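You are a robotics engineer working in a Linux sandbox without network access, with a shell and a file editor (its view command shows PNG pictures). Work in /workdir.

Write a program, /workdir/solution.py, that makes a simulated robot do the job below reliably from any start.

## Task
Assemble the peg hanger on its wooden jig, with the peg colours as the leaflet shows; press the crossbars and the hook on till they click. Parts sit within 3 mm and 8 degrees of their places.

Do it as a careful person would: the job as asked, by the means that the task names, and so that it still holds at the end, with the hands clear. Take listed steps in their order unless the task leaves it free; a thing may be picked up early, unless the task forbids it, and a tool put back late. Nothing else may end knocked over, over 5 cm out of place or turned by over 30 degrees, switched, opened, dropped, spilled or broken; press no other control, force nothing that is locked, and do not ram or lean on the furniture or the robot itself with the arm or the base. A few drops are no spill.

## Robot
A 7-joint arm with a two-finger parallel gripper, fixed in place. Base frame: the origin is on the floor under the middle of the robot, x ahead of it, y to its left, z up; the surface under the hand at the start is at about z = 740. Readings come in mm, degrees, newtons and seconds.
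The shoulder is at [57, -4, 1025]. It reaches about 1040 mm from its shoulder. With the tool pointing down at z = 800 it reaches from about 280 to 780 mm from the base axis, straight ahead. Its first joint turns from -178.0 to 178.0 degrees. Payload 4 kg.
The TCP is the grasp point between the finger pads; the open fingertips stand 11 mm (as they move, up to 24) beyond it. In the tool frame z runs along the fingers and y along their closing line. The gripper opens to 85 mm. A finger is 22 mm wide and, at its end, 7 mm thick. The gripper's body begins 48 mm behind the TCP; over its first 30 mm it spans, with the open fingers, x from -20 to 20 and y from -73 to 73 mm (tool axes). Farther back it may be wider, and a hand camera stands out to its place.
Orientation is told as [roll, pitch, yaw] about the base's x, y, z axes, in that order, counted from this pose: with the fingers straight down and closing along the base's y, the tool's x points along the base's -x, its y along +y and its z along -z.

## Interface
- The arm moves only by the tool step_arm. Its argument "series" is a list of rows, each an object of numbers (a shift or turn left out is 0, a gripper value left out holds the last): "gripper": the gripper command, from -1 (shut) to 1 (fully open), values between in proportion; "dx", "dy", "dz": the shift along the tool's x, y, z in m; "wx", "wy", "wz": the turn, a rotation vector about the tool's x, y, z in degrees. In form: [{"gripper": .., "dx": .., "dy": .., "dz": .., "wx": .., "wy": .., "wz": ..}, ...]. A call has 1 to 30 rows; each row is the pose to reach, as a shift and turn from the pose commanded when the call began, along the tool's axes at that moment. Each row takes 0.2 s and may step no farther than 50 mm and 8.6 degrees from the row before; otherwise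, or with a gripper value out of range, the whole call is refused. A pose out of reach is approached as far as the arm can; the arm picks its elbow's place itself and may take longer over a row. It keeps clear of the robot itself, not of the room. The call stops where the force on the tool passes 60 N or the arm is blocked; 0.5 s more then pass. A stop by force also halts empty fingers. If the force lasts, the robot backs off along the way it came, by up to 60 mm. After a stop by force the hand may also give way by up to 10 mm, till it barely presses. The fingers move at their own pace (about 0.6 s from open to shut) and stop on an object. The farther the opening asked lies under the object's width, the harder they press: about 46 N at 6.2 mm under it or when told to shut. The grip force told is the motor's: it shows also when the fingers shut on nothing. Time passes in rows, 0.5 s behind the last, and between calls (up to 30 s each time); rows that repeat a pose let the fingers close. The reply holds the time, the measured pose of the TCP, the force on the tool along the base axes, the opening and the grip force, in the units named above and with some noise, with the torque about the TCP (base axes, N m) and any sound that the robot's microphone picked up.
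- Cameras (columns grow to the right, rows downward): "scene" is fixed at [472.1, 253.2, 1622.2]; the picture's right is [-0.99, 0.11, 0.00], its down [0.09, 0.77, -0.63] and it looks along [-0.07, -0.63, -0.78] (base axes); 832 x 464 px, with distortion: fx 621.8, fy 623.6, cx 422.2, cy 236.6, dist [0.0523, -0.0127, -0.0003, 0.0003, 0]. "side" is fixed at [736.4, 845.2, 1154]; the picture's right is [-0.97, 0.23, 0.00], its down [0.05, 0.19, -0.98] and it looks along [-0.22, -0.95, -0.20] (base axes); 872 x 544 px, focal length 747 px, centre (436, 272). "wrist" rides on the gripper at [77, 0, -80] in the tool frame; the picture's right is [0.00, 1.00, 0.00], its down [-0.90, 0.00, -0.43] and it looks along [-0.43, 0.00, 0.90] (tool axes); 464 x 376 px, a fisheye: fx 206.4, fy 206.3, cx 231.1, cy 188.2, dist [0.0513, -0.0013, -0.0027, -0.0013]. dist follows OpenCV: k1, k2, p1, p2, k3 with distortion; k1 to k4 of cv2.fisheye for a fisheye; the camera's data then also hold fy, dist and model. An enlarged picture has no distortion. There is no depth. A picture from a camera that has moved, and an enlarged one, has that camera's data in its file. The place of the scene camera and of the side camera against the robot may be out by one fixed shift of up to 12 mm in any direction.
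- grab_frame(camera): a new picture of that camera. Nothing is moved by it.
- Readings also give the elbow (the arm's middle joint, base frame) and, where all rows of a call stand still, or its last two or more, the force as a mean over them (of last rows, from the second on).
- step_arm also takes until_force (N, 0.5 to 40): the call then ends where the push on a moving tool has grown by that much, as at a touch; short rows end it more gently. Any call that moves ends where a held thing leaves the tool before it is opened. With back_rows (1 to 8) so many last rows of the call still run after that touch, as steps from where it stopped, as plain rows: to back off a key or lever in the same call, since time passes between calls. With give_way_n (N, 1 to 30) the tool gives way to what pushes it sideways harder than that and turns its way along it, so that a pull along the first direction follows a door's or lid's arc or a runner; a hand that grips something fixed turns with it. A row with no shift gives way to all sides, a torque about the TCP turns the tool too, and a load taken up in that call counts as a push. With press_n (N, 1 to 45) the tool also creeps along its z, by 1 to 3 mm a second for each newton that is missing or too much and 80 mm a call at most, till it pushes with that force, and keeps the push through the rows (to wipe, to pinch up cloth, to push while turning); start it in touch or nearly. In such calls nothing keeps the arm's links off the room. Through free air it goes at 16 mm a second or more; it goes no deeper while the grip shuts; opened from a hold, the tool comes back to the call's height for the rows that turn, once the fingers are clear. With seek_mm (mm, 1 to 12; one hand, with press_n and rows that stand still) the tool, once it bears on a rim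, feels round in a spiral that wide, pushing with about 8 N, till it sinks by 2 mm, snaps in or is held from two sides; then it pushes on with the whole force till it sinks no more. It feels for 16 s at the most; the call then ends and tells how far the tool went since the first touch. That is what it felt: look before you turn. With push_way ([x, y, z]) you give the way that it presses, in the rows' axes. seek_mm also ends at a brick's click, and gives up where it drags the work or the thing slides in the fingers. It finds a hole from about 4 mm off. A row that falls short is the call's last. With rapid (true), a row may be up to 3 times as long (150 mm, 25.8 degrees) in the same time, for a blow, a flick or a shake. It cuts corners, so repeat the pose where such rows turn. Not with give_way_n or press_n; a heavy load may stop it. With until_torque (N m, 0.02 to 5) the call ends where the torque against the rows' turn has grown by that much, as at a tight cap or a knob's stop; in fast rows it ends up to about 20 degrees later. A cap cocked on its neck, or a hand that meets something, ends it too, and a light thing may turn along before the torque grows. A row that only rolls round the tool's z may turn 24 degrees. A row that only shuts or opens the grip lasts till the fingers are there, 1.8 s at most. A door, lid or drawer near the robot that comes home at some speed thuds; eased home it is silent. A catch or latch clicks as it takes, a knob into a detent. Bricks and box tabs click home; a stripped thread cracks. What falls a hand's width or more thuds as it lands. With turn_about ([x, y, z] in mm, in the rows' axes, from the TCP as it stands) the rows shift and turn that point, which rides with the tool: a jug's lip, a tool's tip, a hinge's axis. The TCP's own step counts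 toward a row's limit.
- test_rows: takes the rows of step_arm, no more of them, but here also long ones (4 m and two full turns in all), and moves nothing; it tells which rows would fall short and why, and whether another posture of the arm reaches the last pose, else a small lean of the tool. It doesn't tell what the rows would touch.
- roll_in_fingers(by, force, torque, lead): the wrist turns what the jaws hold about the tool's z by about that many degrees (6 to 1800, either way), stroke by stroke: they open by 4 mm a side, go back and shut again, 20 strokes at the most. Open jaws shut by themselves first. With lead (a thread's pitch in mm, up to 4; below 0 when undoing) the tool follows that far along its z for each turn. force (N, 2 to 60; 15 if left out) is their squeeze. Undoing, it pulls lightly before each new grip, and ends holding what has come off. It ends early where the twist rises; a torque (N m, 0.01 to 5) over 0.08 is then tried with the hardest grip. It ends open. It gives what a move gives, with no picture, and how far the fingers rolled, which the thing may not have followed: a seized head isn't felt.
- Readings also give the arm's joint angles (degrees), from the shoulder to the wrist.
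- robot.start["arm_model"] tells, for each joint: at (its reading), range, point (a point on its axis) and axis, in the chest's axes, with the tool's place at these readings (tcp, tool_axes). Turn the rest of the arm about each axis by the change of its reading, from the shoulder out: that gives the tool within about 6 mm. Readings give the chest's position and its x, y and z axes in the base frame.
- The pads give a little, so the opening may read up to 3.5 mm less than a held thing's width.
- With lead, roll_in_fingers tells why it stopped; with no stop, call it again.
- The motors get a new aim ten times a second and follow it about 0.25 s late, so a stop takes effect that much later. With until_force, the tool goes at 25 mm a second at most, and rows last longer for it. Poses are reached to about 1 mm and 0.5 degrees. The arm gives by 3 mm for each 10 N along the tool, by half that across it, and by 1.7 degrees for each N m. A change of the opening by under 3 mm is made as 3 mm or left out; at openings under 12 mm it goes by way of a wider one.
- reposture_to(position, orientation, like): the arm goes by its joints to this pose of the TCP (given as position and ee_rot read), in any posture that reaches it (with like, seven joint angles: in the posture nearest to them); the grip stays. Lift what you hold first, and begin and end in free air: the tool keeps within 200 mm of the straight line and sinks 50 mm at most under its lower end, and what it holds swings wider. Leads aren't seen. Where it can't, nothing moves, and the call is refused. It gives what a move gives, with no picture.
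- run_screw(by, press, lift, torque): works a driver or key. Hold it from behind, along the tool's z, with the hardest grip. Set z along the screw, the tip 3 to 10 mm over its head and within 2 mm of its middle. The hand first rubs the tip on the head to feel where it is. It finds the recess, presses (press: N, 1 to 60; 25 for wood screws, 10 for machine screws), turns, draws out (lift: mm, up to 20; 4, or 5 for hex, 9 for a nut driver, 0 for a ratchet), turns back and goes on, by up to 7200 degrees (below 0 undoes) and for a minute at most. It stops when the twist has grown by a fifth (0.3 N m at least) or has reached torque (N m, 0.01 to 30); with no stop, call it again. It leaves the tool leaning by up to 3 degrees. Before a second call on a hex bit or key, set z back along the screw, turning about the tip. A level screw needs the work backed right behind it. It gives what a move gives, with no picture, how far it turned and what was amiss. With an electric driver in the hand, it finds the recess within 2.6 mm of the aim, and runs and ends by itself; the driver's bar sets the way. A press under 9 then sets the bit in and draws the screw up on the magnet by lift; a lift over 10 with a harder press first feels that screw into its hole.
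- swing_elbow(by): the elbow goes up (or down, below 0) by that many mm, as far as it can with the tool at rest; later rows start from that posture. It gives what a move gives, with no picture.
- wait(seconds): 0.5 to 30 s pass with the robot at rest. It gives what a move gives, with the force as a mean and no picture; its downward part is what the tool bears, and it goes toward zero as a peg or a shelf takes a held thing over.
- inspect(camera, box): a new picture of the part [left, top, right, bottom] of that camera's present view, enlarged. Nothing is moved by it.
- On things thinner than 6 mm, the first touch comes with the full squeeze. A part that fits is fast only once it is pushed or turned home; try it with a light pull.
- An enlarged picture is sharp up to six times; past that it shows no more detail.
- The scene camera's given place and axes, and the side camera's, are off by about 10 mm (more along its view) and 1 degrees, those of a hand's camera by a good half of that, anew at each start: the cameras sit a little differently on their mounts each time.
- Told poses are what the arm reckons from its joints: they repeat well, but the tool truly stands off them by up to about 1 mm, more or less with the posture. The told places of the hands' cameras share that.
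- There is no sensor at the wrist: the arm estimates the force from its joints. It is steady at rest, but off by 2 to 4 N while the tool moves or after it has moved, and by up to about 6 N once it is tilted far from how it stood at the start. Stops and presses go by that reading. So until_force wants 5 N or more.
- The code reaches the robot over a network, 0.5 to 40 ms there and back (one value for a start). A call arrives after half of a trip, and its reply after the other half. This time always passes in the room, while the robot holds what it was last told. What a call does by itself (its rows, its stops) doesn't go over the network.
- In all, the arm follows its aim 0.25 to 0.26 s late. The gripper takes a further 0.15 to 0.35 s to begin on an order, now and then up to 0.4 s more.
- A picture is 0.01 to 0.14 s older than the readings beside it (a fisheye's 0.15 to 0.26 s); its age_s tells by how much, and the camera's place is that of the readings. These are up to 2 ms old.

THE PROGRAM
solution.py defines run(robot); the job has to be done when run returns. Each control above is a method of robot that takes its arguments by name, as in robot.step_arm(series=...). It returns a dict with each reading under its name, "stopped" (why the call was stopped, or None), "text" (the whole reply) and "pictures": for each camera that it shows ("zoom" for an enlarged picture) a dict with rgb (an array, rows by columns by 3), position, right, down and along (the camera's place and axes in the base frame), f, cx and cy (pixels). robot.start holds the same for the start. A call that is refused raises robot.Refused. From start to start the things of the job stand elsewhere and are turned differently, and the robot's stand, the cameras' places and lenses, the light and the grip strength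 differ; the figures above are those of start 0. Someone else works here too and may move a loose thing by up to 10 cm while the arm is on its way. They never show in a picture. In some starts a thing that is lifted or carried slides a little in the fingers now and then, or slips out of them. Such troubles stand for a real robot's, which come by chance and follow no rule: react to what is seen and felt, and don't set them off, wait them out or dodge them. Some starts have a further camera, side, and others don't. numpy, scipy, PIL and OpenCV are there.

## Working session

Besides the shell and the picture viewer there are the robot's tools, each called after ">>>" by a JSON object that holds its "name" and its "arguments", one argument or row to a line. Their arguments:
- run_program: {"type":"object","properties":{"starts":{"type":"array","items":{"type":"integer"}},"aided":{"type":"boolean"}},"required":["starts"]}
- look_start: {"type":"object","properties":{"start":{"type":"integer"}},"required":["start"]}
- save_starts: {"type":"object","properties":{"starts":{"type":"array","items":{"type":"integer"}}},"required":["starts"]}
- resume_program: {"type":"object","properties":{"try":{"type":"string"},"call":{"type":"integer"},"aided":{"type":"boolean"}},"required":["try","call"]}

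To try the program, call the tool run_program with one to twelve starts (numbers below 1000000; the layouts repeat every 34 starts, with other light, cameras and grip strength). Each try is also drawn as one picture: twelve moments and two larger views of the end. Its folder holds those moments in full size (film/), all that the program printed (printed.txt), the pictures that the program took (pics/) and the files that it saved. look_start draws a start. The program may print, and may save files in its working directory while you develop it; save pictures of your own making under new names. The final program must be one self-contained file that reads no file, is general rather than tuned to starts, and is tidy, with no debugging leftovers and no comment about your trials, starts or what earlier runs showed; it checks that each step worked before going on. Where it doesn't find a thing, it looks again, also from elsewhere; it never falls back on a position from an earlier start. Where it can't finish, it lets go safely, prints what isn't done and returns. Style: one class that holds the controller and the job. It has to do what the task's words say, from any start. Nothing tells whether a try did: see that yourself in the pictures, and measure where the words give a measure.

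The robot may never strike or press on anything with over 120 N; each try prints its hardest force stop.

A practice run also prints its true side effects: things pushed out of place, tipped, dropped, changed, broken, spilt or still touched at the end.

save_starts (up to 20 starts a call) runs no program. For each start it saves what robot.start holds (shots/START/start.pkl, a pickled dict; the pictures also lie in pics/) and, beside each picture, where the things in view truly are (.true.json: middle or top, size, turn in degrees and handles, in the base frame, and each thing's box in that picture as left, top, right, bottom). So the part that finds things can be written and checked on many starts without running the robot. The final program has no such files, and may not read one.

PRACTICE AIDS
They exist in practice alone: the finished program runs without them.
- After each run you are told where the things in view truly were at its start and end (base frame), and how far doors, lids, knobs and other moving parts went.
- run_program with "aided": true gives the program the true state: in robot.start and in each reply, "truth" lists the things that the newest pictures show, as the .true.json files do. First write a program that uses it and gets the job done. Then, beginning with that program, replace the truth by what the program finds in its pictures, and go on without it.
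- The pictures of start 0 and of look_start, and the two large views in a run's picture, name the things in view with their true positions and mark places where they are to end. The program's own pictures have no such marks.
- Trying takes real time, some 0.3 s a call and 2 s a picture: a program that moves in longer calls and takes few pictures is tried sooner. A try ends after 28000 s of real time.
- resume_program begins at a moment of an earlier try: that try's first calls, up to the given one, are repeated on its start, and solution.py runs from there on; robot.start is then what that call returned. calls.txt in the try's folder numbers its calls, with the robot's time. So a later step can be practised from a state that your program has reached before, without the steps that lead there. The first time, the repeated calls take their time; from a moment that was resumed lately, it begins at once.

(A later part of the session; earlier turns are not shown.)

```bash
cd /workdir; sed -n 200,600p src/f_handle.py; cat src/z_end.py; sed -n 365,400p src/a_models.py
```

```text
            raise Trouble(f"the {thing.kind.name} is out of sight")
        return self.things[-1]

    def take_rake(self):
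        """Takes a standing peg by its head, to reach with it where the fingers cannot.

        If none is left, one is borrowed from the hanger and stood on the table.
        """
        options = [(grip, thing) for thing in self.things
                   if thing.kind.drop and not thing.seated and slant(thing.pose[:3, 2]) < 3
                   for grip in self.grips(thing, thing.pose, SQUARE)
                   if grip.tilt == 0 and grip.site.depth == 6.5]
        lenders = [step for step in self.steps if step.kind.drop and step.thing
                   and abs(step.seat[1, 3]) < POST and not self.hanger]
        if options:
            grip, thing = min(options, key=lambda option: option[0].cost + option[1].pose[2, 3])
            self.pick(thing, grip)
        elif lenders:
            peg, lenders[-1].thing = lenders[-1].thing, None
            peg.seated, peg.spread = False, STANDING
            self.move_aside(peg)

    def can_grip(self, thing):
        return any(self.grips(thing, thing.pose, twists) for twists in (SQUARE, TWISTED))

    def shove_free(self, thing):
        """Shoves a thing till it can be gripped; gives it as it is found then."""
        for _ in range(8):
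            if self.can_grip(thing):
                break
            if self.held:
                self.measure_grip()
            stroke = self.best_stroke(thing)
            if stroke:
                thing = self.shove(thing, *stroke)
            elif self.held:
                break
            else:
                self.take_rake()
        if self.held:
            self.put_away()
        return thing

    def put_away(self):
        """Lays the held thing down in a free place, or else where it came from."""
        thing, obstacles, opening = self.held, self.obstacles(), self.opening + RELEASE

        def cost(option):
            tool = option[0] @ inv(self.grip)
            strains = [self.strain(raised(tool, height), opening, obstacles, NO_BOXES)
                       for height in (0, 8, 40)]
            return (np.minimum(strains, 200).sum() + 4 * slant(tool[:3, 2], -Z)
                    + 1000 * (not self.reaches(tool)) + option[1])

        options = [option for rest in thing.kind.rests for option in self.stopovers(thing, rest)]
        self.held_width = self.opening
        self.set_down(min(options, key=cost)[0] if options else thing.pose)

    # ------------------------------------------------------------------------------ the job

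    @staticmethod
    def steps_for(colours):
        """The leaflet's steps: the kind of part, its seat and the step that it builds on."""
        jig = SimpleNamespace(thing=new_thing(JIG, np.eye(4), RESTING))
        spine = new_step(SPINE, pose(Z * CRADLE_FLOOR), jig)
        level = CRADLE_FLOOR + SPINE_HEIGHT
        bars = {x: new_step(CROSSBAR, pose((x, 0, level), Z * 90), spine) for x in BAR_PLACES}
        pegs = [new_step(kind, pose((x, y, level + BAR_HEIGHT - PEG_SHANK)), bars[x])
                for (x, y), kind in sorted(colours.items(), key=lambda item: (
                    list(PEGS).index(item[1].colour), item[0][1]))]
        return [spine, *bars.values(), *pegs, new_step(HOOK, pose(Z * (level + BAR_HEIGHT)), spine)]

    @staticmethod
    def seats(step):
        return [(raised(step.seat, step.kind.drop) @ turn, 0) for turn in step.kind.likes]

    def move_aside(self, thing, seats=None):
        """Puts a thing in a free place, if possible one from which it can go on to its seat."""
        thing = self.shove_free(thing)
        grips = self.grips(thing, thing.pose, SQUARE)
        if not grips or grips[0].cost > 30:
            grips = cheapest_first(grips + self.grips(thing, thing.pose, TWISTED))
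        rests, roll = thing.kind.rests, 90 * round(np.arctan2(*thing.pose[2, 1:3]) / (np.pi / 2))
        if roll and not thing.kind.small:  # Let go on an edge, it tips onto the next face.
            rests, seats = [pose(Z * 8, X * (roll - 52 * np.sign(roll)))], None
        for goals in (seats, None):
            plan = self.detour(thing, grips, goals, rests)
            if plan:
                self.pick(thing, plan)
                return self.set_down(plan.target)
        self.failed_grips += [(thing.pose, gripping(thing.kind, thing.pose, g)) for g in grips[:1]]
        raise Trouble(f"there is no way to take the {thing.kind.name}")

    def turn_over(self, bar):
        """Lays a crossbar on the table, takes it by one end and turns it over like a page.

        The hand swings it past upright; the rest of the way it stands on its foot and pivots in
        the fingers.
        """
        def lowered(turn, degrees):
            return (turn.target @ spun(X * BAR_REACH, Y * degrees)
                    @ spun(turn.site.at, Y * -1.8 * degrees) @ inv(turn.hold))

        flat, obstacles, ways = self.stopovers(bar, np.eye(4)), self.obstacles(bar), []
        leaning = [(m @ PAST_UPRIGHT, handicap) for m, handicap in flat]
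        for plan in self.plans(bar, self.grips(bar, bar.pose, SQUARE), flat):
            ends = [grip for grip in self.grips(bar, plan.target, SQUARE)
                    if grip.site.at[0] < -POST]
            for turn in self.plans(bar, ends, leaning):
                strain = self.strain(lowered(turn, 60), turn.opening, obstacles, NO_BOXES)
                ways += [(plan.cost + turn.cost + strain, plan, turn)] * bool(strain < np.inf)
        if not ways:
            raise Trouble("there is no room to turn the crossbar over")
        _, plan, turn = min(ways, key=lambda way: way[0])
        self.pick(bar, plan)
        self.set_down(plan.target)
        self.pick(bar, turn)
        self.touch_down(turn.target)
        self.feel(*[(lowered(turn, degrees), 4) for degrees in range(5, 61, 5)])
        self.let_go()

    def fetch(self, step):
        """Picks up a part, by way of the table if it lies the wrong way; gives its seat."""
        kind, seats = step.kind, self.seats(step)
        for _ in range(4):
            loose = [thing for thing in self.things if thing.kind is kind and not thing.seated]
            if not loose:
                raise Trouble(f"no {kind.name} is to be found")
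            ways = [(plan, thing) for thing in loose
                    for plan in self.direct(thing, thing.pose, seats)]
            if ways:
                plan, thing = min(ways, key=lambda way: way[0].cost + 2 * room_to_hanger(way[1]))
                self.pick(thing, plan)
                return raised(plan.target, -kind.drop)
            self.move_aside(loose[0], seats)
        raise Trouble(f"the {kind.name} cannot be turned the right way")

    def height_over(self, thing, place):
        return self.measure(thing, SEATED, guess=place)[2, 3] - place[2, 3]

    def do(self, step):
        """Carries out a step and makes sure, by its click or by a look, that its part is home."""
        kind, seat = step.kind, self.fetch(step)
        thing, place, seen_home = self.held, self.insert(step, seat), False
        try:
            if not kind.drop:
                self.press(kind.push * (norm(self.grip[:2, 3]) < 30))
            if kind is HOOK and not self.clicked:
                raise Trouble("the hook does not click")
            self.let_go()
            if not self.clicked:
                seen_home = self.height_over(thing, place) < 3 and not kind.clicks
                if not seen_home and (kind.clicks or kind.drop):
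                    self.press_home(kind, place)
                    seen_home = not kind.clicks and self.height_over(thing, place) < 4.5
        finally:
            if self.clicked or seen_home:
                thing.pose, thing.seated, step.thing = seat, True, thing
        if not step.thing and kind is CROSSBAR and self.height_over(thing, place) < 2:
            self.turn_over(thing)
            raise Trouble("the crossbar does not click with this face up")
        if not step.thing:
            raise Trouble(f"the {kind.name} is not home")

    def check_pin(self, step):
        """Looks from the side for the spine's pin; a spine on its back is taken out again."""
        foot, tip = apply(step.seat, [Z * SPINE_HEIGHT, Z * 26])
        view = self.look_from(tip + (0, -115, 140), 90, -10, [foot, tip])
        self.screen([view], NO_BOXES)
        shows = self.evidence([view], SPINE.colour, space(foot - 4 * X, tip + 4 * X, (1, 1, 16)))
        if shows[1].max() < shows[0].max() - 0.5:
            spine, step.thing = step.thing, None
            spine.seated, spine.pose = False, step.seat @ spun(Z * SPINE_HEIGHT / 2, X * 180)
            self.move_aside(spine)
            raise Trouble("the spine was on its back")

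    def join(self, spine):
        """Lets the seated parts count as one thing, the hanger."""
        riders = [thing for thing in self.things if thing.seated and thing is not spine]
        self.hanger = new_thing(hanger_shape(spine, riders), spine.pose, RESTING)
        self.things = [thing for thing in self.things if not thing.seated] + [self.hanger]

    def unjoin(self):
        """Lets the hanger count as its parts in their seats again."""
        if self.hanger:
            self.forget(self.hanger)
            self.things += [self.steps[0].thing, *self.hanger.kind.riders]
            self.hanger = None

    def park_hanger(self, step):
        """Lifts the hanger out of the jig and onto the table, where it makes room first."""
        def in_the_way(berth):
            return [thing for thing in loose if gap(moved(thing.pose, thing.kind.boxes), berth) < 0]

        self.join(step.thing)
        loose = self.things[:-1]
        berths = [moved(m, grown(HANGER, 12))
                  for m, _ in self.stopovers(self.hanger, np.eye(4), loose)]
        self.kept_free = min(berths, key=lambda berth: len(in_the_way(berth)), default=NO_BOXES)
        try:
            for thing in in_the_way(self.kept_free):
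                self.move_aside(thing)
        finally:
            self.kept_free = NO_BOXES
        self.move_aside(self.hanger, [(step.seat, 0)])
        self.parked = True

    def put_back(self, step):
        """Finds the hanger and sets it into the jig, the way round that its parts' colours ask."""
        def colours_fit(m):
            return sum(self.evidence(views, other.kind.colour, SimpleNamespace(
                origin=m @ inv(step.seat) @ other.seat @ pose(other.kind.on[0]),
                step=(1, 1, 4), size=(1, 1, 14 if other.kind.drop else 1)
            )).max() for other in telling)

        telling = [other for other in self.steps if other.kind is CROSSBAR and other.thing]
        if len(telling) == len(BAR_PLACES):
            telling = [other for other in self.steps if other.kind.drop]
        kind, views = self.hanger.kind, self.overview()
        self.forget(self.hanger)
        self.search(kind, views)
        if self.missing(kind):
            self.things.append(self.hanger)
            raise Trouble("the hanger is not to be seen")
        self.hanger = self.things[-1]
        self.hanger.pose = max((self.hanger.pose @ turn for turn in SPINE.likes), key=colours_fit)
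        self.find_parts(views)
        self.do(new_step(kind, step.seat, step.on))

    def hanger_views(self):
        return [self.look_from(*stance, corners(HANGER)[0]) for stance in (
            ((-70, 30, 345), 0, 15), ((0, 20, 345), 90, 20), ((70, 30, 345), 180, 15))]

    def best_fit(self, thing, views, guesses, reaches):
        """The best supported pose for a part of the hanger, and that support."""
        screens = self.obstacles(thing, *(other for other in self.things if not other.seated))
        return max((self.fit(thing.kind, guess, views, LOOSE, screens, reach)
                    for guess in guesses for reach in reaches), key=lambda result: result[1])

    def in_place(self, thing, views, least_support, most_error=2.5):
        m, support = self.best_fit(thing, views, [thing.pose], (3,) if thing.kind.drop else (3, 8))
        errors = (apply(m, thing.kind.on) - apply(thing.pose, thing.kind.on)) * (1, 1, 0.6)
        return support > least_support and norm(errors, axis=1).mean() < most_error

    def unstick(self, peg, views):
        """Sets a peg upright if it sticks high in its hole; tells whether it did stick."""
        hole = apply(peg.pose, Z * (PEG_SHANK - BAR_HEIGHT / 2))
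        guesses = [spun(hole, axis * height / 3) @ raised(peg.pose, height)
                   for height in (15, 32, 48) for axis in (0 * X, X, -X, Y, -Y)]
        m, support = self.best_fit(peg, views, guesses, (6,))
        if support < 0.6:
            return False
        for way, width in sorted([(X, 16), (Y, 12)], key=lambda pinch: -abs(pinch[0] @ m[:3, 2])):
            tools = [backed(frame(hole + Z * 19, side, -Z), tip_reach(0)) for side in (way, -way)]
            tool = min(tools, key=lambda m: self.strain(m, 60, self.obstacles(), NO_BOXES))
            self.travel(backed(tool, HOVER), 60)
            self.settle(backed(tool, HOVER - 10), 1.2)
            if not self.feel((tool, 5)):
                self.set_fingers(width + 2.5)
                self.set_fingers(60)
            self.move(self.line(self.aim, backed(tool, HOVER), 20))
        return True

    def review_pegs(self, views):
        """Notes which pegs are home."""
        for step in self.steps:
            if not (step.kind.drop and step.on.thing):
                continue
            peg = step.thing or new_thing(step.kind, step.seat, RESTING)
            limits = (0.35, 5) if step.thing else (0.5, 3)
            if not self.in_place(peg, views, *limits) and self.unstick(peg, views):
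                views = self.hanger_views()
            peg.seated = self.in_place(peg, views, *limits)
            if peg.seated and not step.thing:
                self.things.append(peg)
            elif step.thing and not peg.seated:
                print(f"a {step.kind.name} is out of its seat")
            step.thing = peg if peg.seated else None

    def review(self):
        """Looks at the hanger from several sides and sets it right."""
        spine, self.parked = self.steps[0].thing, False
        bars = [step.thing for step in self.steps if step.kind is CROSSBAR and step.thing]
        if not spine:
            return
        for _ in range(4):
            self.unjoin()
            views = self.hanger_views()
            borne_out = any(self.in_place(bar, views, 0.35) for bar in bars)
            if self.in_place(spine, views, 0.35 if borne_out else 0.7):
                return self.review_pegs(views)
            if not bars:
                print("the spine is out of its seat")
                spine.seated, self.steps[0].thing = False, None
                return
            self.join(spine)
            self.put_back(self.steps[0])
        raise Trouble("the hanger is out of the jig")

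    def free_hand(self):
        """Gets the hand out of touch, and empty."""
        rise = np.clip(260 - self.tool[2, 3], 0, 60)
        self.move(self.line(self.aim, self.drawn_in(raised(self.tool, rise)), 10))
        if self.held and self.opening > 1.8:
            self.put_away()
        self.held = None

    def lower_and_let_go(self):
        """Lowers what is still held straight down till it rests on something."""
        if self.held:
            self.feel((raised(self.tool, -self.tool[2, 3]), 5))
            self.let_go()

    def clear_jig(self, step):
        """Moves a step's parts away from the jig; the hanger is lifted off one that it covers."""
        spine, first_bar = self.steps[:2]
        for thing in list(self.things):
            if thing.kind is step.kind and not thing.seated and room_to_hanger(thing) < 25:
                deep = step.tries % 2 == (self.floor_under(middle_of(thing)) > 7)
                if first_bar.thing and deep and not (self.hanger or self.can_grip(thing)):
                    self.park_hanger(spine)
                self.move_aside(thing, self.seats(step))
        if self.hanger:
            self.review()
            self.survey()

    def work(self):
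        """Does what is still to do; a peg that gives trouble is left till last."""
        spine, hook = self.steps[0], self.steps[-1]
        if not spine.thing and hook.tries < 3:
            hook.tries += 1
            self.clear_jig(hook)
        while True:
            left = [step for step in self.steps
                    if not step.thing and (step.tries < TRIES or not step.kind.drop)]
            step = min(left, key=lambda s: s.kind.drop > 0 and s.tries > TRIES - 4, default=None)
            if not step or step.tries >= TRIES:
                return
            step.tries += 1
            if step.kind.small:
                self.clear_jig(step)
            self.do(step)
            if step is spine and step.tries > 1:
                self.check_pin(step)

    def assemble(self):
        """Does the job, taking stock anew after each setback; tells whether all is in place."""
        for setbacks in range(SETBACKS):
            try:
                if setbacks:
                    self.free_hand()
                if self.steps:
                    if not self.parked:
                        self.review()
                    self.survey()
                else:
                    self.find_jig()
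                    self.survey()
                    self.steps = self.steps_for(self.read_leaflet())
                self.work()
                self.review()
            except (Trouble, self.robot.Refused) as trouble:
                print(trouble)
                if self.steps or setbacks < 2:
                    continue
                return False
            left = [step for step in self.steps if not step.thing]
            given_up = [step.tries >= TRIES for step in left]
            if all(given_up) or (given_up[0] and not left[0].kind.drop):
                return not left
        return False

    def run(self):
        """Does the job; if that fails, it says what is left and lets go safely."""
        try:
            if self.assemble():
                print("The hanger is assembled.")
                return
        except Exception as error:
            print("an unforeseen error:", repr(error))
        left = [step.kind.name for step in self.steps if not step.thing]
        print("Not done:", ", ".join(left) or "the hanger as a whole")
        for release in (self.free_hand, self.lower_and_let_go):
            try:
                release()
            except (Trouble, self.robot.Refused) as trouble:
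                print(trouble)


def run(robot):
    Assembler(robot).run()
    rests=[(0, 0, 0), (90, 0, 0), (-90, 0, 0)],
    variants=[spun(Z * 4, X * roll) for roll in (30, -30, 90)],
    top_edges_only=True, entry=19.0, clicks=True, push=28.0, straddle=18.0, shoulder=BAR_HEIGHT,
    sites=[site((x, 0, 4), Y, 19, 2, abs(x) / 2) for x in (0, -20, 20, -50, 50, -74, 74, -82, 82)]
    + [site((x, 0, 4), Z, BAR_HEIGHT, 2, abs(x) / 2) for x in (0, -50, 50, -80, 80)])


def peg_shape(colour):
    shank = block(5.2, 4, (0, PEG_SHANK + 1))
    shank.points = np.array(grid((-5.2, 5.2), (-4, 4), (6, PEG_SHANK + 1))
                            + grid((-3.1, 3.1), (-4, 4), [0]))
    return shape(
        colour + " peg", colour, [block(8, 6, (PEG_SHANK, 66), 0.7), shank],
        on=grid([0], [0], (62, 30, 54, 46, 20, 10, 38)),
        off=grid((-14, 14), [0], [62]) + grid([0], (-13, 13), [62]) + [Z * 73, Z * -6],
        rests=[(0, 0, 0), (-88, 0, 0), (0, 87, 0), (88, 0, 0), (0, -87, 0)], small=True,
        entry=PEG_SHANK, drop=20.0, straddle=0.0, shoulder=66.0,
        variants=[spun((0, 0, 33), Z * turn) for turn in (90, 45, -45)]
        + [spun((0, 0, 33), 180 * unit(axis)) for axis in (X, X + Y)],
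        sites=[site(Z * 61.5, Y, 12, 14.5, 0, 9, 20), site(Z * 61.5, X, 16, 14.5, 10, 9, 20),
               site(Z * 61.5, Y, 12, 6.5, 22, 9), site(Z * 61.5, X, 16, 4.5, 24, 9),
               site(Z * 61.5, Y, 12, 2.5, 35, 9, 20), site(Z * 33, Z, 66, 3, 60, 10, 10)]
        + [site(Z * z, across, width, 3, 40, 12, 32) for z in (12, 26, 40)
           for across, width in ((Y, 8), (X, 10.4))])


RING, RING_RADIUS, WIRE_RADIUS = Z * 51.5, 18.0, 3.0


def ring_ray(degrees):
    return X * np.sin(np.radians(degrees)) + Z * np.cos(np.radians(degrees))


WIRE = [Z * 17, Z * 27] + [RING + RING_RADIUS * ring_ray(a) for a in np.linspace(-115, 110, 8)]
HOOK = shape(
    "hook", "teal",
```

```bash
cd /workdir; ls runs/076_start422 | head -20; ls runs/076_start422/pics | tail -8; tail -30 runs/076_start422/printed.txt | cut -c1-220; cat /tmp/m_d.py; cat dev/off.py; cat dev/m_surv.py
```

```text
calls.txt
film
film.png
fits.pkl
log.txt
pics
printed.txt
rec.pkl
snap1016.pkl
snap1037.pkl
snap139.pkl
snap140.pkl
snap206.pkl
snap222.pkl
snap242.pkl
snap260.pkl
snap269.pkl
snap336.pkl
snap397.pkl
snap42.pkl
982_zoom.json
982_zoom.png
986_zoom.json
986_zoom.png
993_zoom.json
993_zoom.png
996_zoom.json
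996_zoom.png
the arm was stopped on its way (stopped in row 6: the held thing left the tool; the commanded pose is now the measured one)
the arm was stopped on its way (stopped in row 6: the held thing left the tool; the commanded pose is now the measured one)
there is no way to take the hook
TESTDROP crossbar [236 -0 114]
the arm was stopped on its way (test)
the crossbar does not click with this face up
TESTDROP red peg [75 -50 114]
the arm was stopped on its way (test)
LOST hook
the fingers have missed the red peg
the red peg is not where it should be
the arm was stopped on its way (stopped in row 4: the held thing left the tool; the commanded pose is now the measured one)
TESTDROP yellow peg [-37 -38 114]
the arm was stopped on its way (test)
LOST yellow peg
Not done: yellow peg, hook
calls 1045 cpu 524 clock 2082.3
P={'peg':0.25,'crossbar':0.12,'spine':0.05,'hook':0.2}; MOST=3; NSET=20; SEED=7
def MAIN(job):
    """practice only: lets go of parts on purpose, to exercise the recovery"""
    global SETBACKS
    SETBACKS=NSET
    rng=np.random.default_rng(SEED+int(abs(job.robot.start['position'][0]*10))); st=SimpleNamespace(armed=False,n=0,lost=0); job.save_fits=False
    step0,insert0,survey0=job.drive,job.insert,job.survey
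    def insert(step,seat):
        st.armed=step.tries==1+(step.kind is HOOK) and not step.kind.riders and rng.random()<P.get(step.kind.name.split()[-1],0) and st.n<MOST
        return insert0(step,seat)
    def step(poses,opening=None,**o):
        if not (st.armed and job.held and len(poses)>4): return step0(poses,opening,**o)
        st.armed=False; st.n+=1; poses=poses[:24]; k=int(rng.integers(0,len(poses)-4)); rows=[]
        for i,m in enumerate(poses[:k+3]):
            l=inv(job.aim)@m; rows.append(dict(zip(("dx","dy","dz","wx","wy","wz"),map(float,[*l[:3,3]/1000,*turn_of(l)])),gripper=-0.2 if i>=k else -1.0))
        job.note(job.robot.step_arm(series=rows)); job.aim=job.tool
        print('TESTDROP',job.held.kind.name,(poses[k+1]@job.grip)[:3,3].round()); job.set_fingers(0); return 'test'
    def survey():
        survey0()
        for kind,n in PARTS.values():
            if job.missing(kind) and job.steps:
                print('LOST',kind.name); PARTS[kind.name]=kind,n-1
                [s for s in job.steps if s.kind is kind and not s.thing][-1].tries=TRIES
    job.drive,job.insert,job.survey=step,insert,survey
    job.run()
import sys,pickle,glob,time,json,os
exec(compile(''.join(open(f).read() for f in sorted(glob.glob('src/*.py'))),'src','exec'))
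np.set_printoptions(suppress=True,linewidth=200,precision=2)
sys.path.insert(0,'dev'); from geo import tile
def job_of(run):
    s=int(run.split('start')[1])%34
    j=Assembler(SimpleNamespace(start=pickle.load(open(f'shots/{s}/start.pkl','rb'))))
    j.origin,j.mount,j.shoulder,V,j.tool=pickle.load(open(f'{run}/survey.pkl','rb'))
    for v in V: v.rgb=v.rgb.astype(np.float32)
    j.fixtures['jig']=JIG_BOXES
    return j,V
def overlay(j,kind,m,v,screens=NO_BOXES,im=None):
    if im is None: im=v.rgb[:,:,::-1].clip(0,255).astype(np.uint8).copy()
    p,s,n=j.outline(kind,m,v,screens)
    if len(s):
        o,g=j.edges(v,kind.colour,s,n,3)
        for (x,y),gg in zip(s,g&(abs(o)<1.5)): cv2.circle(im,(int(round(x)),int(round(y))),0 if gg else 1,(0,255,0) if gg else (255,0,255),-1)
    return im
def records(run):
    out=[]
    with open(f'{run}/rec.pkl','rb') as f:
        while True:
            try: out.append(pickle.load(f))
            except EOFError: return out
def toolpose(t):
    m=pose(t['position']); m[:3,:3]=Rotation.from_euler('xyz',t['ee_rot'],degrees=True).as_matrix(); return m@TOOL_DOWN
def fits_of(run):
    out={}
    with open(glob.glob(f'runs/{run}*')[0]+'/fits.pkl','rb') as f:
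        while True:
            try: n,name,guess,v,bal,spread,screens,reach,axes,mount=pickle.load(f)
            except EOFError: return out
            v=SimpleNamespace(**v); v.rgb=cv2.imdecode(v.rgb,1)*bal
            out[n]=SimpleNamespace(name=name,guess=guess,view=v,spread=spread,screens=screens,reach=reach,axes=axes,mount=mount)
def blank():
    return Assembler(SimpleNamespace(start=pickle.load(open('shots/0/start.pkl','rb'))))
def replay(run):
    """job with the run's world, and a function giving the view of an inspect call"""
    d=glob.glob(f'runs/{run}*')[0]; W=pickle.load(open(d+'/world.pkl','rb')); j=blank(); j.origin,j.mount,j.shoulder=W[5:]
    j.table,j.leaflet,j.rack,j.fixtures,T=W[:5]; j.things=[new_thing(PARTS[n][0],m,RESTING) for n,m in T]; R=records(d)
    first=next(o for n,k,o in R if n=='inspect'); j.balance=white_balance(cv2.imdecode(first['pictures']['zoom']['rgb'],1).astype(np.float32))
    def view(n):
        assert R[n][0]=='inspect',R[n][0]
        j.note(next(o for nm,k,o in R[n::-1] if nm!='inspect')); p=R[n][2]['pictures']['zoom']
        return j.view_of(dict(p,rgb=cv2.imdecode(p['rgb'],1)))
    return j,view,R
def load_snap(path):
    ns=dict(globals()); exec(open('dev/debug.py').read().split('class Dev(')[0],ns)
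    j=blank(); vars(j).update(ns['Unpk'](open(path,'rb')).load()); R=records(os.path.dirname(path))
    def view(n):
        assert R[n][0]=='inspect',R[n][0]
        j.note(next(o for nm,k,o in R[n::-1] if nm!='inspect')); p=R[n][2]['pictures']['zoom']
        return j.view_of(dict(p,rgb=cv2.imdecode(p['rgb'],1)))
    return j,view,R
def brief(t): return f'{t.kind.name} {apply(t.pose,t.kind.middle).round()} z{t.pose[:3,2].round(1)} y{t.pose[:3,1].round(1)} {"R" if t.spread is RESTING else "L"}'
class Fake:
    """replays a run's recorded replies"""
    class Refused(Exception): pass
    def __init__(s,run):
        s.R=records(run); s.i=0; s.start=s.dec(s.R[0][2])
    @staticmethod
    def dec(o):
        o=dict(o); o['pictures']={k:dict(p,rgb=cv2.imdecode(p['rgb'],1)) for k,p in o.get('pictures',{}).items()}; return o
    def __getattr__(s,name):
        def call(**kw):
            s.i+=1; assert s.R[s.i][0]==name,(s.i,name,s.R[s.i][0]); return s.dec(s.R[s.i][2])
        return call
class Grab(Exception): pass
def jig_views(run):
    class J(Assembler):
        def fit(s,kind,guess,views,*a,**k): s.views=views; raise Grab
    j=J(Fake(run))
    try: j.find_jig()
    except Grab: pass
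    j.__class__=Assembler
    return j,j.views
def MAIN(job):
    global SETBACKS
    SETBACKS=10
    restore(job,SNAP); carry_on(job,survey=True)
```

```bash
cd /workdir; grep -n "inspect" runs/076_start422/calls.txt | tail -34 | cut -c1-80 | tr '\n' ';'; cat /tmp/showc.py; tail -25 runs/076_start422/log.txt | cut -c1-200
```

```text
914:914 1858.2 s inspect;916:916 1859.5 s inspect;920:920 1866.7 s inspect;922:922 1870.5 s inspect;928:928 1882.8 s inspect;932:932 1887.7 s inspect;938:938 1898.4 s inspect;941:941 1905.8 s inspect;947:947 1917.3 s inspect;951:951 1922.4 s inspect;957:957 1933.0 s inspect;960:960 1942.1 s inspect;966:966 1953.4 s inspect;970:970 1958.3 s inspect;973:973 1961.4 s inspect;975:975 1962.8 s inspect;979:979 1970.2 s inspect;981:981 1973.9 s inspect;987:987 1985.2 s inspect;991:991 1990.1 s inspect;998:998 2002.0 s inspect;1000:1000 2005.3 s inspect;1006:1006 2016.5 s inspect;1010:1010 2021.2 s inspect;1016:1016 2032.0 s inspect;1018:1018 2034.8 s inspect;1024:1024 2046.5 s inspect;1028:1028 2051.3 s inspect;1031:1031 2054.4 s inspect;1033:1033 2055.8 s inspect;1037:1037 2063.0 s inspect;1040:1040 2070.3 s inspect;1042:1042 2074.9 s inspect;1044:1044 2079.5 s inspect;exec(open('dev/off.py').read())
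d=glob.glob(f'runs/{sys.argv[1]}*')[0]; R=records(d); cols=int(sys.argv[2]); ims=[]
for n in map(int,sys.argv[3:]):
    while R[n][0]!='inspect': n+=1
    im=cv2.imdecode(R[n][2]['pictures']['zoom']['rgb'],1)[:,:,::-1]; s=1500/cols/max(im.shape[:2])
    im=cv2.resize(im,None,fx=s,fy=s); cv2.putText(im,str(n),(5,22),0,0.8,(0,255,255),2); ims.append(im)
tile(ims,cols)
#1044  fit2609 yellow peg v3 sup 0.00 [0 64.7 46.1][-5 0 0] d [0 0 0] [0 0 0]
#1044  fit2610 yellow peg v3 sup 0.00 [-3.3 68 46.1][0 5 0] d [0 0 0] [0 0 0]
#1044  fit2611 yellow peg v3 sup 0.00 [3.3 68 46.1][0 -5 0] d [0 0 0] [0 0 0]
#1044  fit2612 yellow peg v3 sup 0.00 [0 68 63][0 0 0] d [0 0 0] [0 0 0]
#1044  fit2613 yellow peg v3 sup 0.00 [0 71.9 63.4][10.7 0 0] d [0 0 0] [0 0 0]
#1044  fit2614 yellow peg v3 sup 0.00 [0 64.1 63.4][-10.7 0 0] d [0 0 0] [-0 0 0]
#1044  fit2615 yellow peg v3 sup 0.00 [-3.9 68 63.4][0 10.7 0] d [0 0 0] [0 0 0]
#1044  fit2616 yellow peg v3 sup 0.00 [3.9 68 63.4][0 -10.7 0] d [0 0 0] [0 -0 0]
#1044  fit2617 yellow peg v3 sup 0.00 [0 68 79][0 0 0] d [0 0 0] [0 0 0]
#1044  fit2618 yellow peg v3 sup 0.00 [0 69.4 79.2][16 0 0] d [0 0 0] [0 0 0]
#1044  fit2619 yellow peg v3 sup 0.00 [0 66.6 79.2][-16 0 0] d [0 0 0] [-0 0 0]
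#1044  fit2620 yellow peg v3 sup 0.00 [-1.4 68 79.2][0 16 0] d [0 0 0] [0 0 0]
#1044  fit2621 yellow peg v3 sup 0.00 [1.4 68 79.2][0 -16 0] d [0 0 0] [0 -0 0]
#1044  fit2622 yellow peg v3 sup 0.00 [0 68 31][0 0 0] d [0 0 0] [0 0 0]
#1044  fit2623 blue peg v3 sup 0.88 [-75.7 -68.8 31.8][-0.4 0 0.2] d [-0.7 -0.5 0.8] [-0.4 0 0.2]
#1044  fit2624 blue peg v3 sup 0.88 [-75.7 -68.8 31.8][-0.4 0 0.2] d [-0.7 -0.5 0.8] [-0.4 0 0.2]
#1044  fit2625 blue peg v3 sup 0.78 [-75.5 -33.9 32][-0.5 0.4 0] d [-0.3 -0.7 1] [-0.5 0.4 0]
#1044  fit2626 blue peg v3 sup 0.78 [-75.5 -33.9 32][-0.5 0.4 0] d [-0.3 -0.7 1] [-0.5 0.4 0]
#1044  fit2627 blue peg v3 sup 0.96 [-75.3 32 31.9][0 -0.3 0.4] d [-0.4 -1 0.9] [0 -0.3 0.4]
#1044  fit2628 blue peg v3 sup 0.96 [-75.3 32 31.9][0 -0.3 0.4] d [-0.4 -1 0.9] [0 -0.3 0.4]
#1044  fit2629 blue peg v3 sup 0.76 [-74.6 67.9 32.8][0.7 -0.2 -0.7] d [0.3 -0.5 1.8] [0.7 -0.2 -0.7]
#1044  fit2630 blue peg v3 sup 0.76 [-74.6 67.9 32.8][0.7 -0.2 -0.7] d [0.3 -0.5 1.8] [0.7 -0.2 -0.7]
PRINT Not done: yellow peg, hook
#1045  step4  [16.5 29.9 259.8] psi 180 lean 15 err [0.1 0 -0.2] 0.1 F [1 -2 -2] op 84.8  
PRINT calls 1045 cpu 524 clock 2082.3
```

```bash
cd /workdir; grep -n "TESTDROP\|LOST" runs/076_start422/log.txt; n=$(grep -n "TESTDROP yellow" runs/076_start422/log.txt | cut -d: -f1); sed -n "$n,\$p" runs/076_start422/log.txt | grep -v " fit" | head -90 | cut -c1-170
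```

```text
731:PRINT TESTDROP crossbar [236 -0 114]
1507:PRINT TESTDROP red peg [75 -50 114]
1923:PRINT LOST hook
2784:PRINT TESTDROP yellow peg [-37 -38 114]
3201:PRINT LOST yellow peg
PRINT TESTDROP yellow peg [-37 -38 114]
#809  step3 g0 [0.3 -49.9 184.8] psi 180 lean 0 err [0.2 -0.1 -0] 0.1 F [0 -1 -2] op 0.0  
PRINT the arm was stopped on its way (test)
#810  step9  [0.5 -49.6 245.1] psi 180 lean 0 err [0.1 0.3 0.3] 0.0 F [0 0 -2] op 0.0  
#810 REVIEW
#812  step31 g85 [-17.2 30 247.5] psi 0 lean 15 err [-0.9 0 -0.3] 0.4 F [0 -2 0] op 85.3  
#814  step20 g85 [-0.5 65 243.2] psi 90 lean 20 err [-0.5 0 -0.3] 0.3 F [0 0 -1] op 85.3  
#816  step20 g85 [16.4 30.8 247.7] psi -180 lean 15 err [0 0.8 -0.1] 0.3 F [1 0 0] op 85.3  
#817 SURVEY
#818  step21 g85 [329.8 96.3 225.2] psi 90 lean 25 err [-0.2 0.4 0.3] 0.1 F [1 0 -1] op 85.3  
#820  step8 g85 [380 -93.9 225.1] psi 90 lean 25 err [0 0.1 0.2] 0.2 F [2 -1 -2] op 85.3  
#822  step8 g85 [200.4 -33.7 225] psi 90 lean 25 err [0.4 0.3 0.1] 0.2 F [0 0 -1] op 85.3  
#824  step7 g85 [130.2 106.4 224.7] psi 90 lean 25 err [0.2 0.5 -0.2] 0.2 F [1 -1 -1] op 85.3  
#826  step9 g85 [-40.4 -33.9 225.4] psi 90 lean 25 err [-0.4 0.1 0.4] 0.2 F [1 -1 -1] op 85.3  
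#828  step7 g85 [-109.5 115.1 228.3] psi 90 lean 20 err [0.5 0.1 -0.2] 0.2 F [2 0 -1] op 85.3  
#830  step9 g85 [-200.2 -83.3 225.5] psi 90 lean 25 err [-0.2 0.7 0.5] 0.3 F [0 -1 -1] op 85.3  
#832  step6 g85 [-310.4 -103.8 226] psi 90 lean 25 err [-0.4 0.2 1] 0.3 F [1 0 0] op 85.3  
#834  step8 g85 [-300.3 95.8 225] psi 90 lean 25 err [-0.3 -0.1 0] 0.2 F [0 -1 -1] op 85.3  
#836  step9 g85 [-89.1 13.2 208.5] psi 90 lean 20 err [0.1 0.5 -0] 0.3 F [0 -1 0] op 85.3  
#838  step8 g85 [90.6 4.3 204.7] psi 90 lean 25 err [-0.2 0.7 -0.2] 0.1 F [0 -1 0] op 85.3  
#840  step8 g85 [0.7 182.1 192.5] psi 90 lean 15 err [-0.1 0.7 -0.2] 0.2 F [2 -2 -1] op 85.3  
#842  step6  [-0 189.9 329.9] psi 90 lean 15 err [-0 -0.1 -0.1] 0.1 F [1 0 -1] op 85.3  
#842 STRAIGHTEN [-5 -13 24 114 10 64 -19]
#844  step9 g85 [-101.2 28.2 208] psi 90 lean 20 err [0.9 -0.1 -0.5] 0.6 F [0 -1 0] op 85.3  
#846  step8 g85 [78.2 28.9 208.6] psi 90 lean 20 err [0.3 0.6 0.2] 0.4 F [1 -1 -1] op 85.3  
#848  step8 g85 [-11.5 196.4 192.6] psi 90 lean 15 err [0.6 -0.6 -0.1] 0.2 F [1 -1 -2] op 85.3  
#850  step6  [-0.3 190.2 329.8] psi 90 lean 15 err [-0.3 0.2 -0.2] 0.1 F [-1 0 -1] op 85.3  
#850 STRAIGHTEN [-40 -11 -2 114 2 63 -8]
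#852  step13 g85 [376.1 132.4 195.4] psi 90 lean 25 err [1.1 1.4 0.5] 0.3 F [0 -2 -1] op 85.3  
#854  step8 g85 [424.6 -59.4 195.8] psi 90 lean 25 err [-0.4 -0.3 0.9] 0.3 F [0 0 0] op 85.3  
#856  step8 g85 [245.3 1 194.8] psi 90 lean 25 err [0.3 0 -0.1] 0.2 F [0 -1 -1] op 85.3  
#858  step7 g85 [174.6 140.8 194.9] psi 90 lean 25 err [-0.4 -0.2 -0] 0.3 F [1 -2 -1] op 85.3  
#860  step9 g85 [4.8 10.1 197.5] psi 90 lean 20 err [-0.2 0.1 -1] 0.2 F [1 -1 -2] op 85.3  
#862  step7 g85 [-64.9 158 202.8] psi 90 lean 15 err [0.1 -0.7 -0] 0.1 F [1 -1 -1] op 85.3  
#864  step9 g85 [-155.1 -49.2 194.9] psi 90 lean 25 err [-0.1 -0.2 -0.1] 0.1 F [1 0 0] op 85.3  
#866  step6 g85 [-265.7 -68.4 195.3] psi 90 lean 25 err [-0.7 0.6 0.3] 0.1 F [1 -1 -2] op 85.3  
#868  step8 g85 [-254.2 131 195.3] psi 90 lean 25 err [0.8 -0 0.3] 0.1 F [1 -1 -1] op 85.3  
#870  step8 g85 [-90.5 11.8 208.5] psi 90 lean 20 err [0.2 -0.5 -0] 0.3 F [1 -1 -1] op 85.3  
#872  step8 g85 [89.6 3.3 204.5] psi 90 lean 25 err [0.3 0 -0.4] 0.4 F [0 -1 -1] op 85.3  
#874  step8 g85 [-0.9 180.5 193.1] psi 90 lean 15 err [-0.2 -0.4 0.4] 0.2 F [2 -1 -1] op 85.3  
#876  step11 g85 [279.7 66.8 208.8] psi 90 lean 25 err [-0.3 0.9 -1.1] 0.2 F [0 -1 -1] op 85.3  
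#878  step8 g85 [329.8 -123.9 209.4] psi 90 lean 25 err [-0.2 0.2 -0.5] 0.2 F [1 -1 0] op 85.3  
#880  step8 g85 [149.6 -64.4 210] psi 90 lean 25 err [-0.4 -0.4 0.1] 0.2 F [2 0 -1] op 85.3  
#882  step7 g85 [79.9 84.9 213.4] psi 90 lean 20 err [-0.1 -0.1 -0] 0.3 F [0 -1 0] op 85.3  
#884  step9 g85 [-90.3 -65.2 209.5] psi 90 lean 25 err [-0.3 -1.2 -0.5] 0.1 F [0 0 -2] op 85.3  
#886  step7 g85 [-159.8 85.4 213.2] psi 90 lean 20 err [0.2 0.4 -0.3] 0.1 F [0 -2 -1] op 85.3  
#888  step9 g85 [-249.9 -114.2 209.7] psi 90 lean 25 err [0.1 -0.2 -0.3] 0.2 F [1 -1 -1] op 85.3  
#890  step5 g85 [-318 -106.6 209.7] psi 90 lean 25 err [0.1 0.2 -0.3] 0.2 F [0 -1 -1] op 85.3  
#892  step8 g85 [-309.5 69.6 209.5] psi 90 lean 25 err [0.7 -0.2 -0.5] 0.1 F [1 0 -1] op 85.3  
#894  step9 g85 [-86 14.9 208.2] psi 90 lean 20 err [0.1 -0.3 -0.3] 0.3 F [0 -1 1] op 85.3  
#896  step8 g85 [94.1 6.2 205.1] psi 90 lean 25 err [0.2 0 0.2] 0.3 F [-1 -1 0] op 85.3  
#898  step8 g85 [3.9 183.2 192.9] psi 90 lean 15 err [0.1 -0.7 0.2] 0.2 F [1 0 0] op 85.3  
PRINT LOST yellow peg
#899 PICK yellow peg [-264.8 10 6][-0 -0 -0] site [0 0 62] w 12 side -1 tilt 0 0 0 cost 0 -> [0 -68 51][0 0 0]
#900  step18 g21 [-264.6 9.8 147.2] psi -180 lean 0 err [0.3 -0.2 0.1] 0.2 F [0 0 0] op 20.8  
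#902  step3  [-265.3 9 137.2] psi -180 lean 0 err [-0.2 -0.7 0.1] 0.1 F [0 0 0] op 20.8  
#903  step18 uf [-265.2 9.4 77.5] psi -180 lean 0 err [-0.1 -0.3 0.4] 0.1 F [1 -1 -1] op 20.8  
#904  step3 g0 [-265.3 9.5 77.6] psi -180 lean 0 err [-0.2 -0.2 0.5] 0.1 F [1 -1 -1] op 12.0  
#905  step7  [-265.1 9.2 117.6] psi -180 lean 0 err [-0 -0.5 0.5] 0.1 F [0 -1 -2] op 12.0  
#905 INSERT yellow peg
#906  step13  [0.1 -50.4 175.6] psi -180 lean 0 err [0.3 -0.4 -0] 0.2 F [0 -1 0] op 11.7  
#908  step3  [0 -49.5 168.3] psi 180 lean 0 err [0.2 0.2 0] 0.3 F [0 0 0] op 11.7  
#909  step17 uf [-0.5 -49.9 159.5] psi 180 lean 0 err [-0.4 -0.2 12.2] 0.3 F [0 -1 0] op 11.7 stopped in row 11: the force on the tool chan ["stopped in row 11: the force
#910  step3  [-0.2 -49.7 164.4] psi -180 lean 0 err [-0.2 0 -0.1] 0.2 F [0 -1 0] op 11.7  
#912  step3  [-0.3 -68.4 163.3] psi -180 lean 1 err [-0.2 0.1 -0.2] 0.4 F [0 0 -1] op 11.7  
#913  step7 uf [0.1 -68.4 158.1] psi -180 lean 1 err [0.3 0.1 -0] 0.4 F [0 0 -1] op 11.7  
#915  step4 uf [0 -68.7 155.8] psi -180 lean 1 err [0.2 -0.2 -0.1] 0.4 F [0 0 -1] op 11.7  
#917  step16 uf [0.1 -68.6 122.8] psi -180 lean 1 err [0.3 -0.2 0.3] 0.4 F [0 -1 -1] op 11.7  
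#917   in at [-0.1 -0.3 20.3][-0.1 0.3 0.2]
#918  step3 g20 [0 -68.7 122.8] psi -180 lean 1 err [0.2 -0.2 0.3] 0.4 F [0 -1 -1] op 20.3  
#919  step8  [0.7 -68.1 193.1] psi -180 lean 1 err [0.4 0 0.3] 0.0 F [1 0 -2] op 20.3  
#920 PICK yellow peg [-304.8 90 6][-0 -0 -0] site [0 0 62] w 12 side -1 tilt 0 0 0 cost 0 -> [0 -33 51][0 0 0]
#921  step12 g21 [-305.4 89.6 147.6] psi 180 lean 0 err [-0.6 -0.4 0.5] 0.4 F [0 0 1] op 20.3  
#923  step3  [-304.9 89.3 137.5] psi 180 lean 0 err [0.1 -0.3 0.4] 0.3 F [0 0 1] op 20.3  
#924  step18 uf [-305 89.4 77.7] psi 180 lean 0 err [0 -0.2 0.6] 0.3 F [0 0 0] op 20.3  
#925  step3 g0 [-305.2 89.2 77.8] psi -180 lean 0 err [-0.2 -0.4 0.7] 0.4 F [0 0 -1] op 12.0  
#926  step7  [-304.9 89.3 117.5] psi -180 lean 0 err [0.1 -0.3 0.4] 0.4 F [0 -1 -1] op 11.7  
#926 INSERT yellow peg
#927  step14  [0.2 -49.7 175.9] psi -180 lean 0 err [0.4 0.3 0.1] 0.3 F [0 -1 -1] op 11.7  
#929  step3  [-0 -49.3 168.6] psi -180 lean 1 err [0.3 0.4 -0.2] 0.4 F [-1 -1 -1] op 11.7  
#930  step16 uf [-0.5 -50.1 159.9] psi -180 lean 1 err [-0.1 -0.4 12.1] 0.4 F [-1 -2 1] op 11.7 stopped in row 11: the force on the tool chan ["stopped in row 11: the for
#931  step3  [-0.8 -49.6 164.4] psi 180 lean 1 err [-0.5 0.1 -0.5] 0.4 F [-1 -2 0] op 11.7  
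#933  step3  [-0.8 -32.9 163.9] psi 180 lean 1 err [-0 0.5 -0] 0.4 F [1 -1 -1] op 11.7  
#934  step9 uf [-0.7 -33.9 155.9] psi 180 lean 1 err [0 -0.4 -0] 0.4 F [1 0 0] op 11.7  
#935  step16 uf [-0.5 -33.6 122.8] psi 180 lean 1 err [0.3 -0.2 -0.1] 0.4 F [0 0 -1] op 11.7  
#935   in at [0.4 -0.4 19.9][-0.2 -0.1 -0.3]
#936  step3 g20 [-0.5 -33.6 122.8] psi -180 lean 1 err [0.3 -0.2 -0.1] 0.3 F [1 0 -1] op 20.3  
#937  step7  [-1.1 -32.5 192.5] psi -180 lean 1 err [0.5 0.2 -0.3] 0.2 F [0 -1 -1] op 20.3  
#938 PICK yellow peg [-224.8 90 6][-0 -0 -0] site [0 0 62] w 12 side 1 tilt 0 0 0 cost 0 -> [0 33 51][0 0 0]
#940  step29 g21 [-224.6 90.7 146.8] psi 0 lean 0 err [0.2 0.8 -0.3] 0.2 F [0 0 -1] op 20.3  
```

```bash
cd /workdir; python /tmp/showc.py 076_start422 3 813 815 817 837 839 841 871 873 875; grep -n "^#8[3-9].*fit" runs/076_start422/log.txt | grep "yellow peg v1[0-9]\|yellow peg v9" | awk '$7>0.25 && ($8 ~ /^\[-?[0-9]?[0-9]\./ )' | cut -c1-150 | head -30
```

```text
2987:#835  fit2367 yellow peg v9 sup 0.37 [-23.4 -23.9 14.8][-84.4 37.3 -38.5] d [3.8 -1.1 0.9] [-1.9 0.9 -3.5]
2988:#835  fit2368 yellow peg v9 sup 0.68 [-24.3 -23.6 12.9][-33.9 81.1 28] d [3.3 -1.3 0.8] [-3 -4.4 -5]
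2989:#835  fit2369 yellow peg v9 sup 0.55 [-22.8 -25.2 11][-60.6 60 -3.6] d [3.7 -1.8 -0.3] [0.1 -3.7 -2.1]
2990:#835  fit2370 yellow peg v9 sup 0.65 [-23.3 -24.7 13.9][-98.6 2 -72.2] d [3.8 -1.7 -0] [-1.9 0.8 -3.1]
2991:#835  fit2371 yellow peg v9 sup 0.50 [27.6 21.2 15.3][84.5 -38.4 -37.8] d [5.3 0.4 1] [-1.1 0.9 -3.7]
2992:#835  fit2372 yellow peg v9 sup 0.41 [26.3 20 14.6][103.4 34 -100.3] d [4 -0.7 0.6] [-4.9 -1.8 -3.9]
3082:#869  fit2443 yellow peg v9 sup 0.28 [-30.8 -27.3 5.7][-31.1 84 31.6] d [-0 -0.8 0.8] [-0.3 -0.2 -9.7]
3083:#869  fit2444 yellow peg v9 sup 0.39 [-25.5 -25.2 5.8][-59.9 64.2 -2.6] d [4.9 1.8 1.1] [0.4 0.1 -8.6]
3084:#869  fit2445 yellow peg v9 sup 0.29 [-26.3 -26.1 7.1][-96.6 1.6 -73.1] d [3.8 1.2 2.3] [-0.7 -0.7 -7.9]
3085:#869  fit2446 yellow peg v9 sup 0.61 [24.1 19.1 6.4][84.3 -37.7 -38.2] d [4.9 2.5 0.4] [-1.1 1.6 -8.6]
3095:#875  fit2453 yellow peg v12 sup 0.30 [-22.2 -12.5 68.3][62.8 160.5 -5.8] d [0.6 1.8 1.6] [-6 -6.1 -7.7]
3099:#875  fit2457 yellow peg v12 sup 0.27 [2.5 -7 0.4][-26.5 -6.6 111.7] d [-0.5 -1.2 1.2] [3.1 5.1 3.6]
3103:#875  fit2461 yellow peg v12 sup 0.33 [7.1 -3.7 65.4][-65.2 145.8 15.2] d [-0.1 -3.8 0.3] [4.4 -1.5 -1.5]
3106:#875  fit2464 yellow peg v12 sup 0.30 [25.6 20.9 2.8][24.6 -4.4 -46.8] d [3.3 -0.5 -1.7] [7.9 0.2 -6.7]
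3160:#893  fit2509 yellow peg v9 sup 0.60 [-21.5 -19.3 4.6][-79.7 38 -42.1] d [0.1 -1.7 1] [0.7 -2.3 3.2]
3161:#893  fit2510 yellow peg v9 sup 0.60 [-23.9 -18.2 4.5][-27.2 80.7 27.5] d [-1.4 -2 1.9] [0.9 -4.1 0.4]
3162:#893  fit2511 yellow peg v9 sup 0.40 [-21.1 -20.8 5.8][-55.3 66.1 0.1] d [-0.1 -2.5 2] [5.1 1.7 5.2]
3163:#893  fit2512 yellow peg v9 sup 0.49 [-22.1 -21.1 4.8][-91 0.6 -81] d [-1.2 -3.2 3.7] [0.2 -8 4.1]
3164:#893  fit2513 yellow peg v9 sup 0.80 [28.5 21.7 12.5][81.4 -37.8 -38.3] d [-0.6 -2.8 7.9] [-3.3 3 6]
3165:#893  fit2514 yellow peg v9 sup 0.63 [28.7 21.7 12.3][101.5 30.7 -100.7] d [-0.6 -2.7 7.5] [-8 -1 5.7]
3166:#893  fit2515 yellow peg v9 sup 0.72 [28.7 21.9 12][82.1 -37.4 -38.7] d [0.2 0.2 0] [0 0 -0]
```

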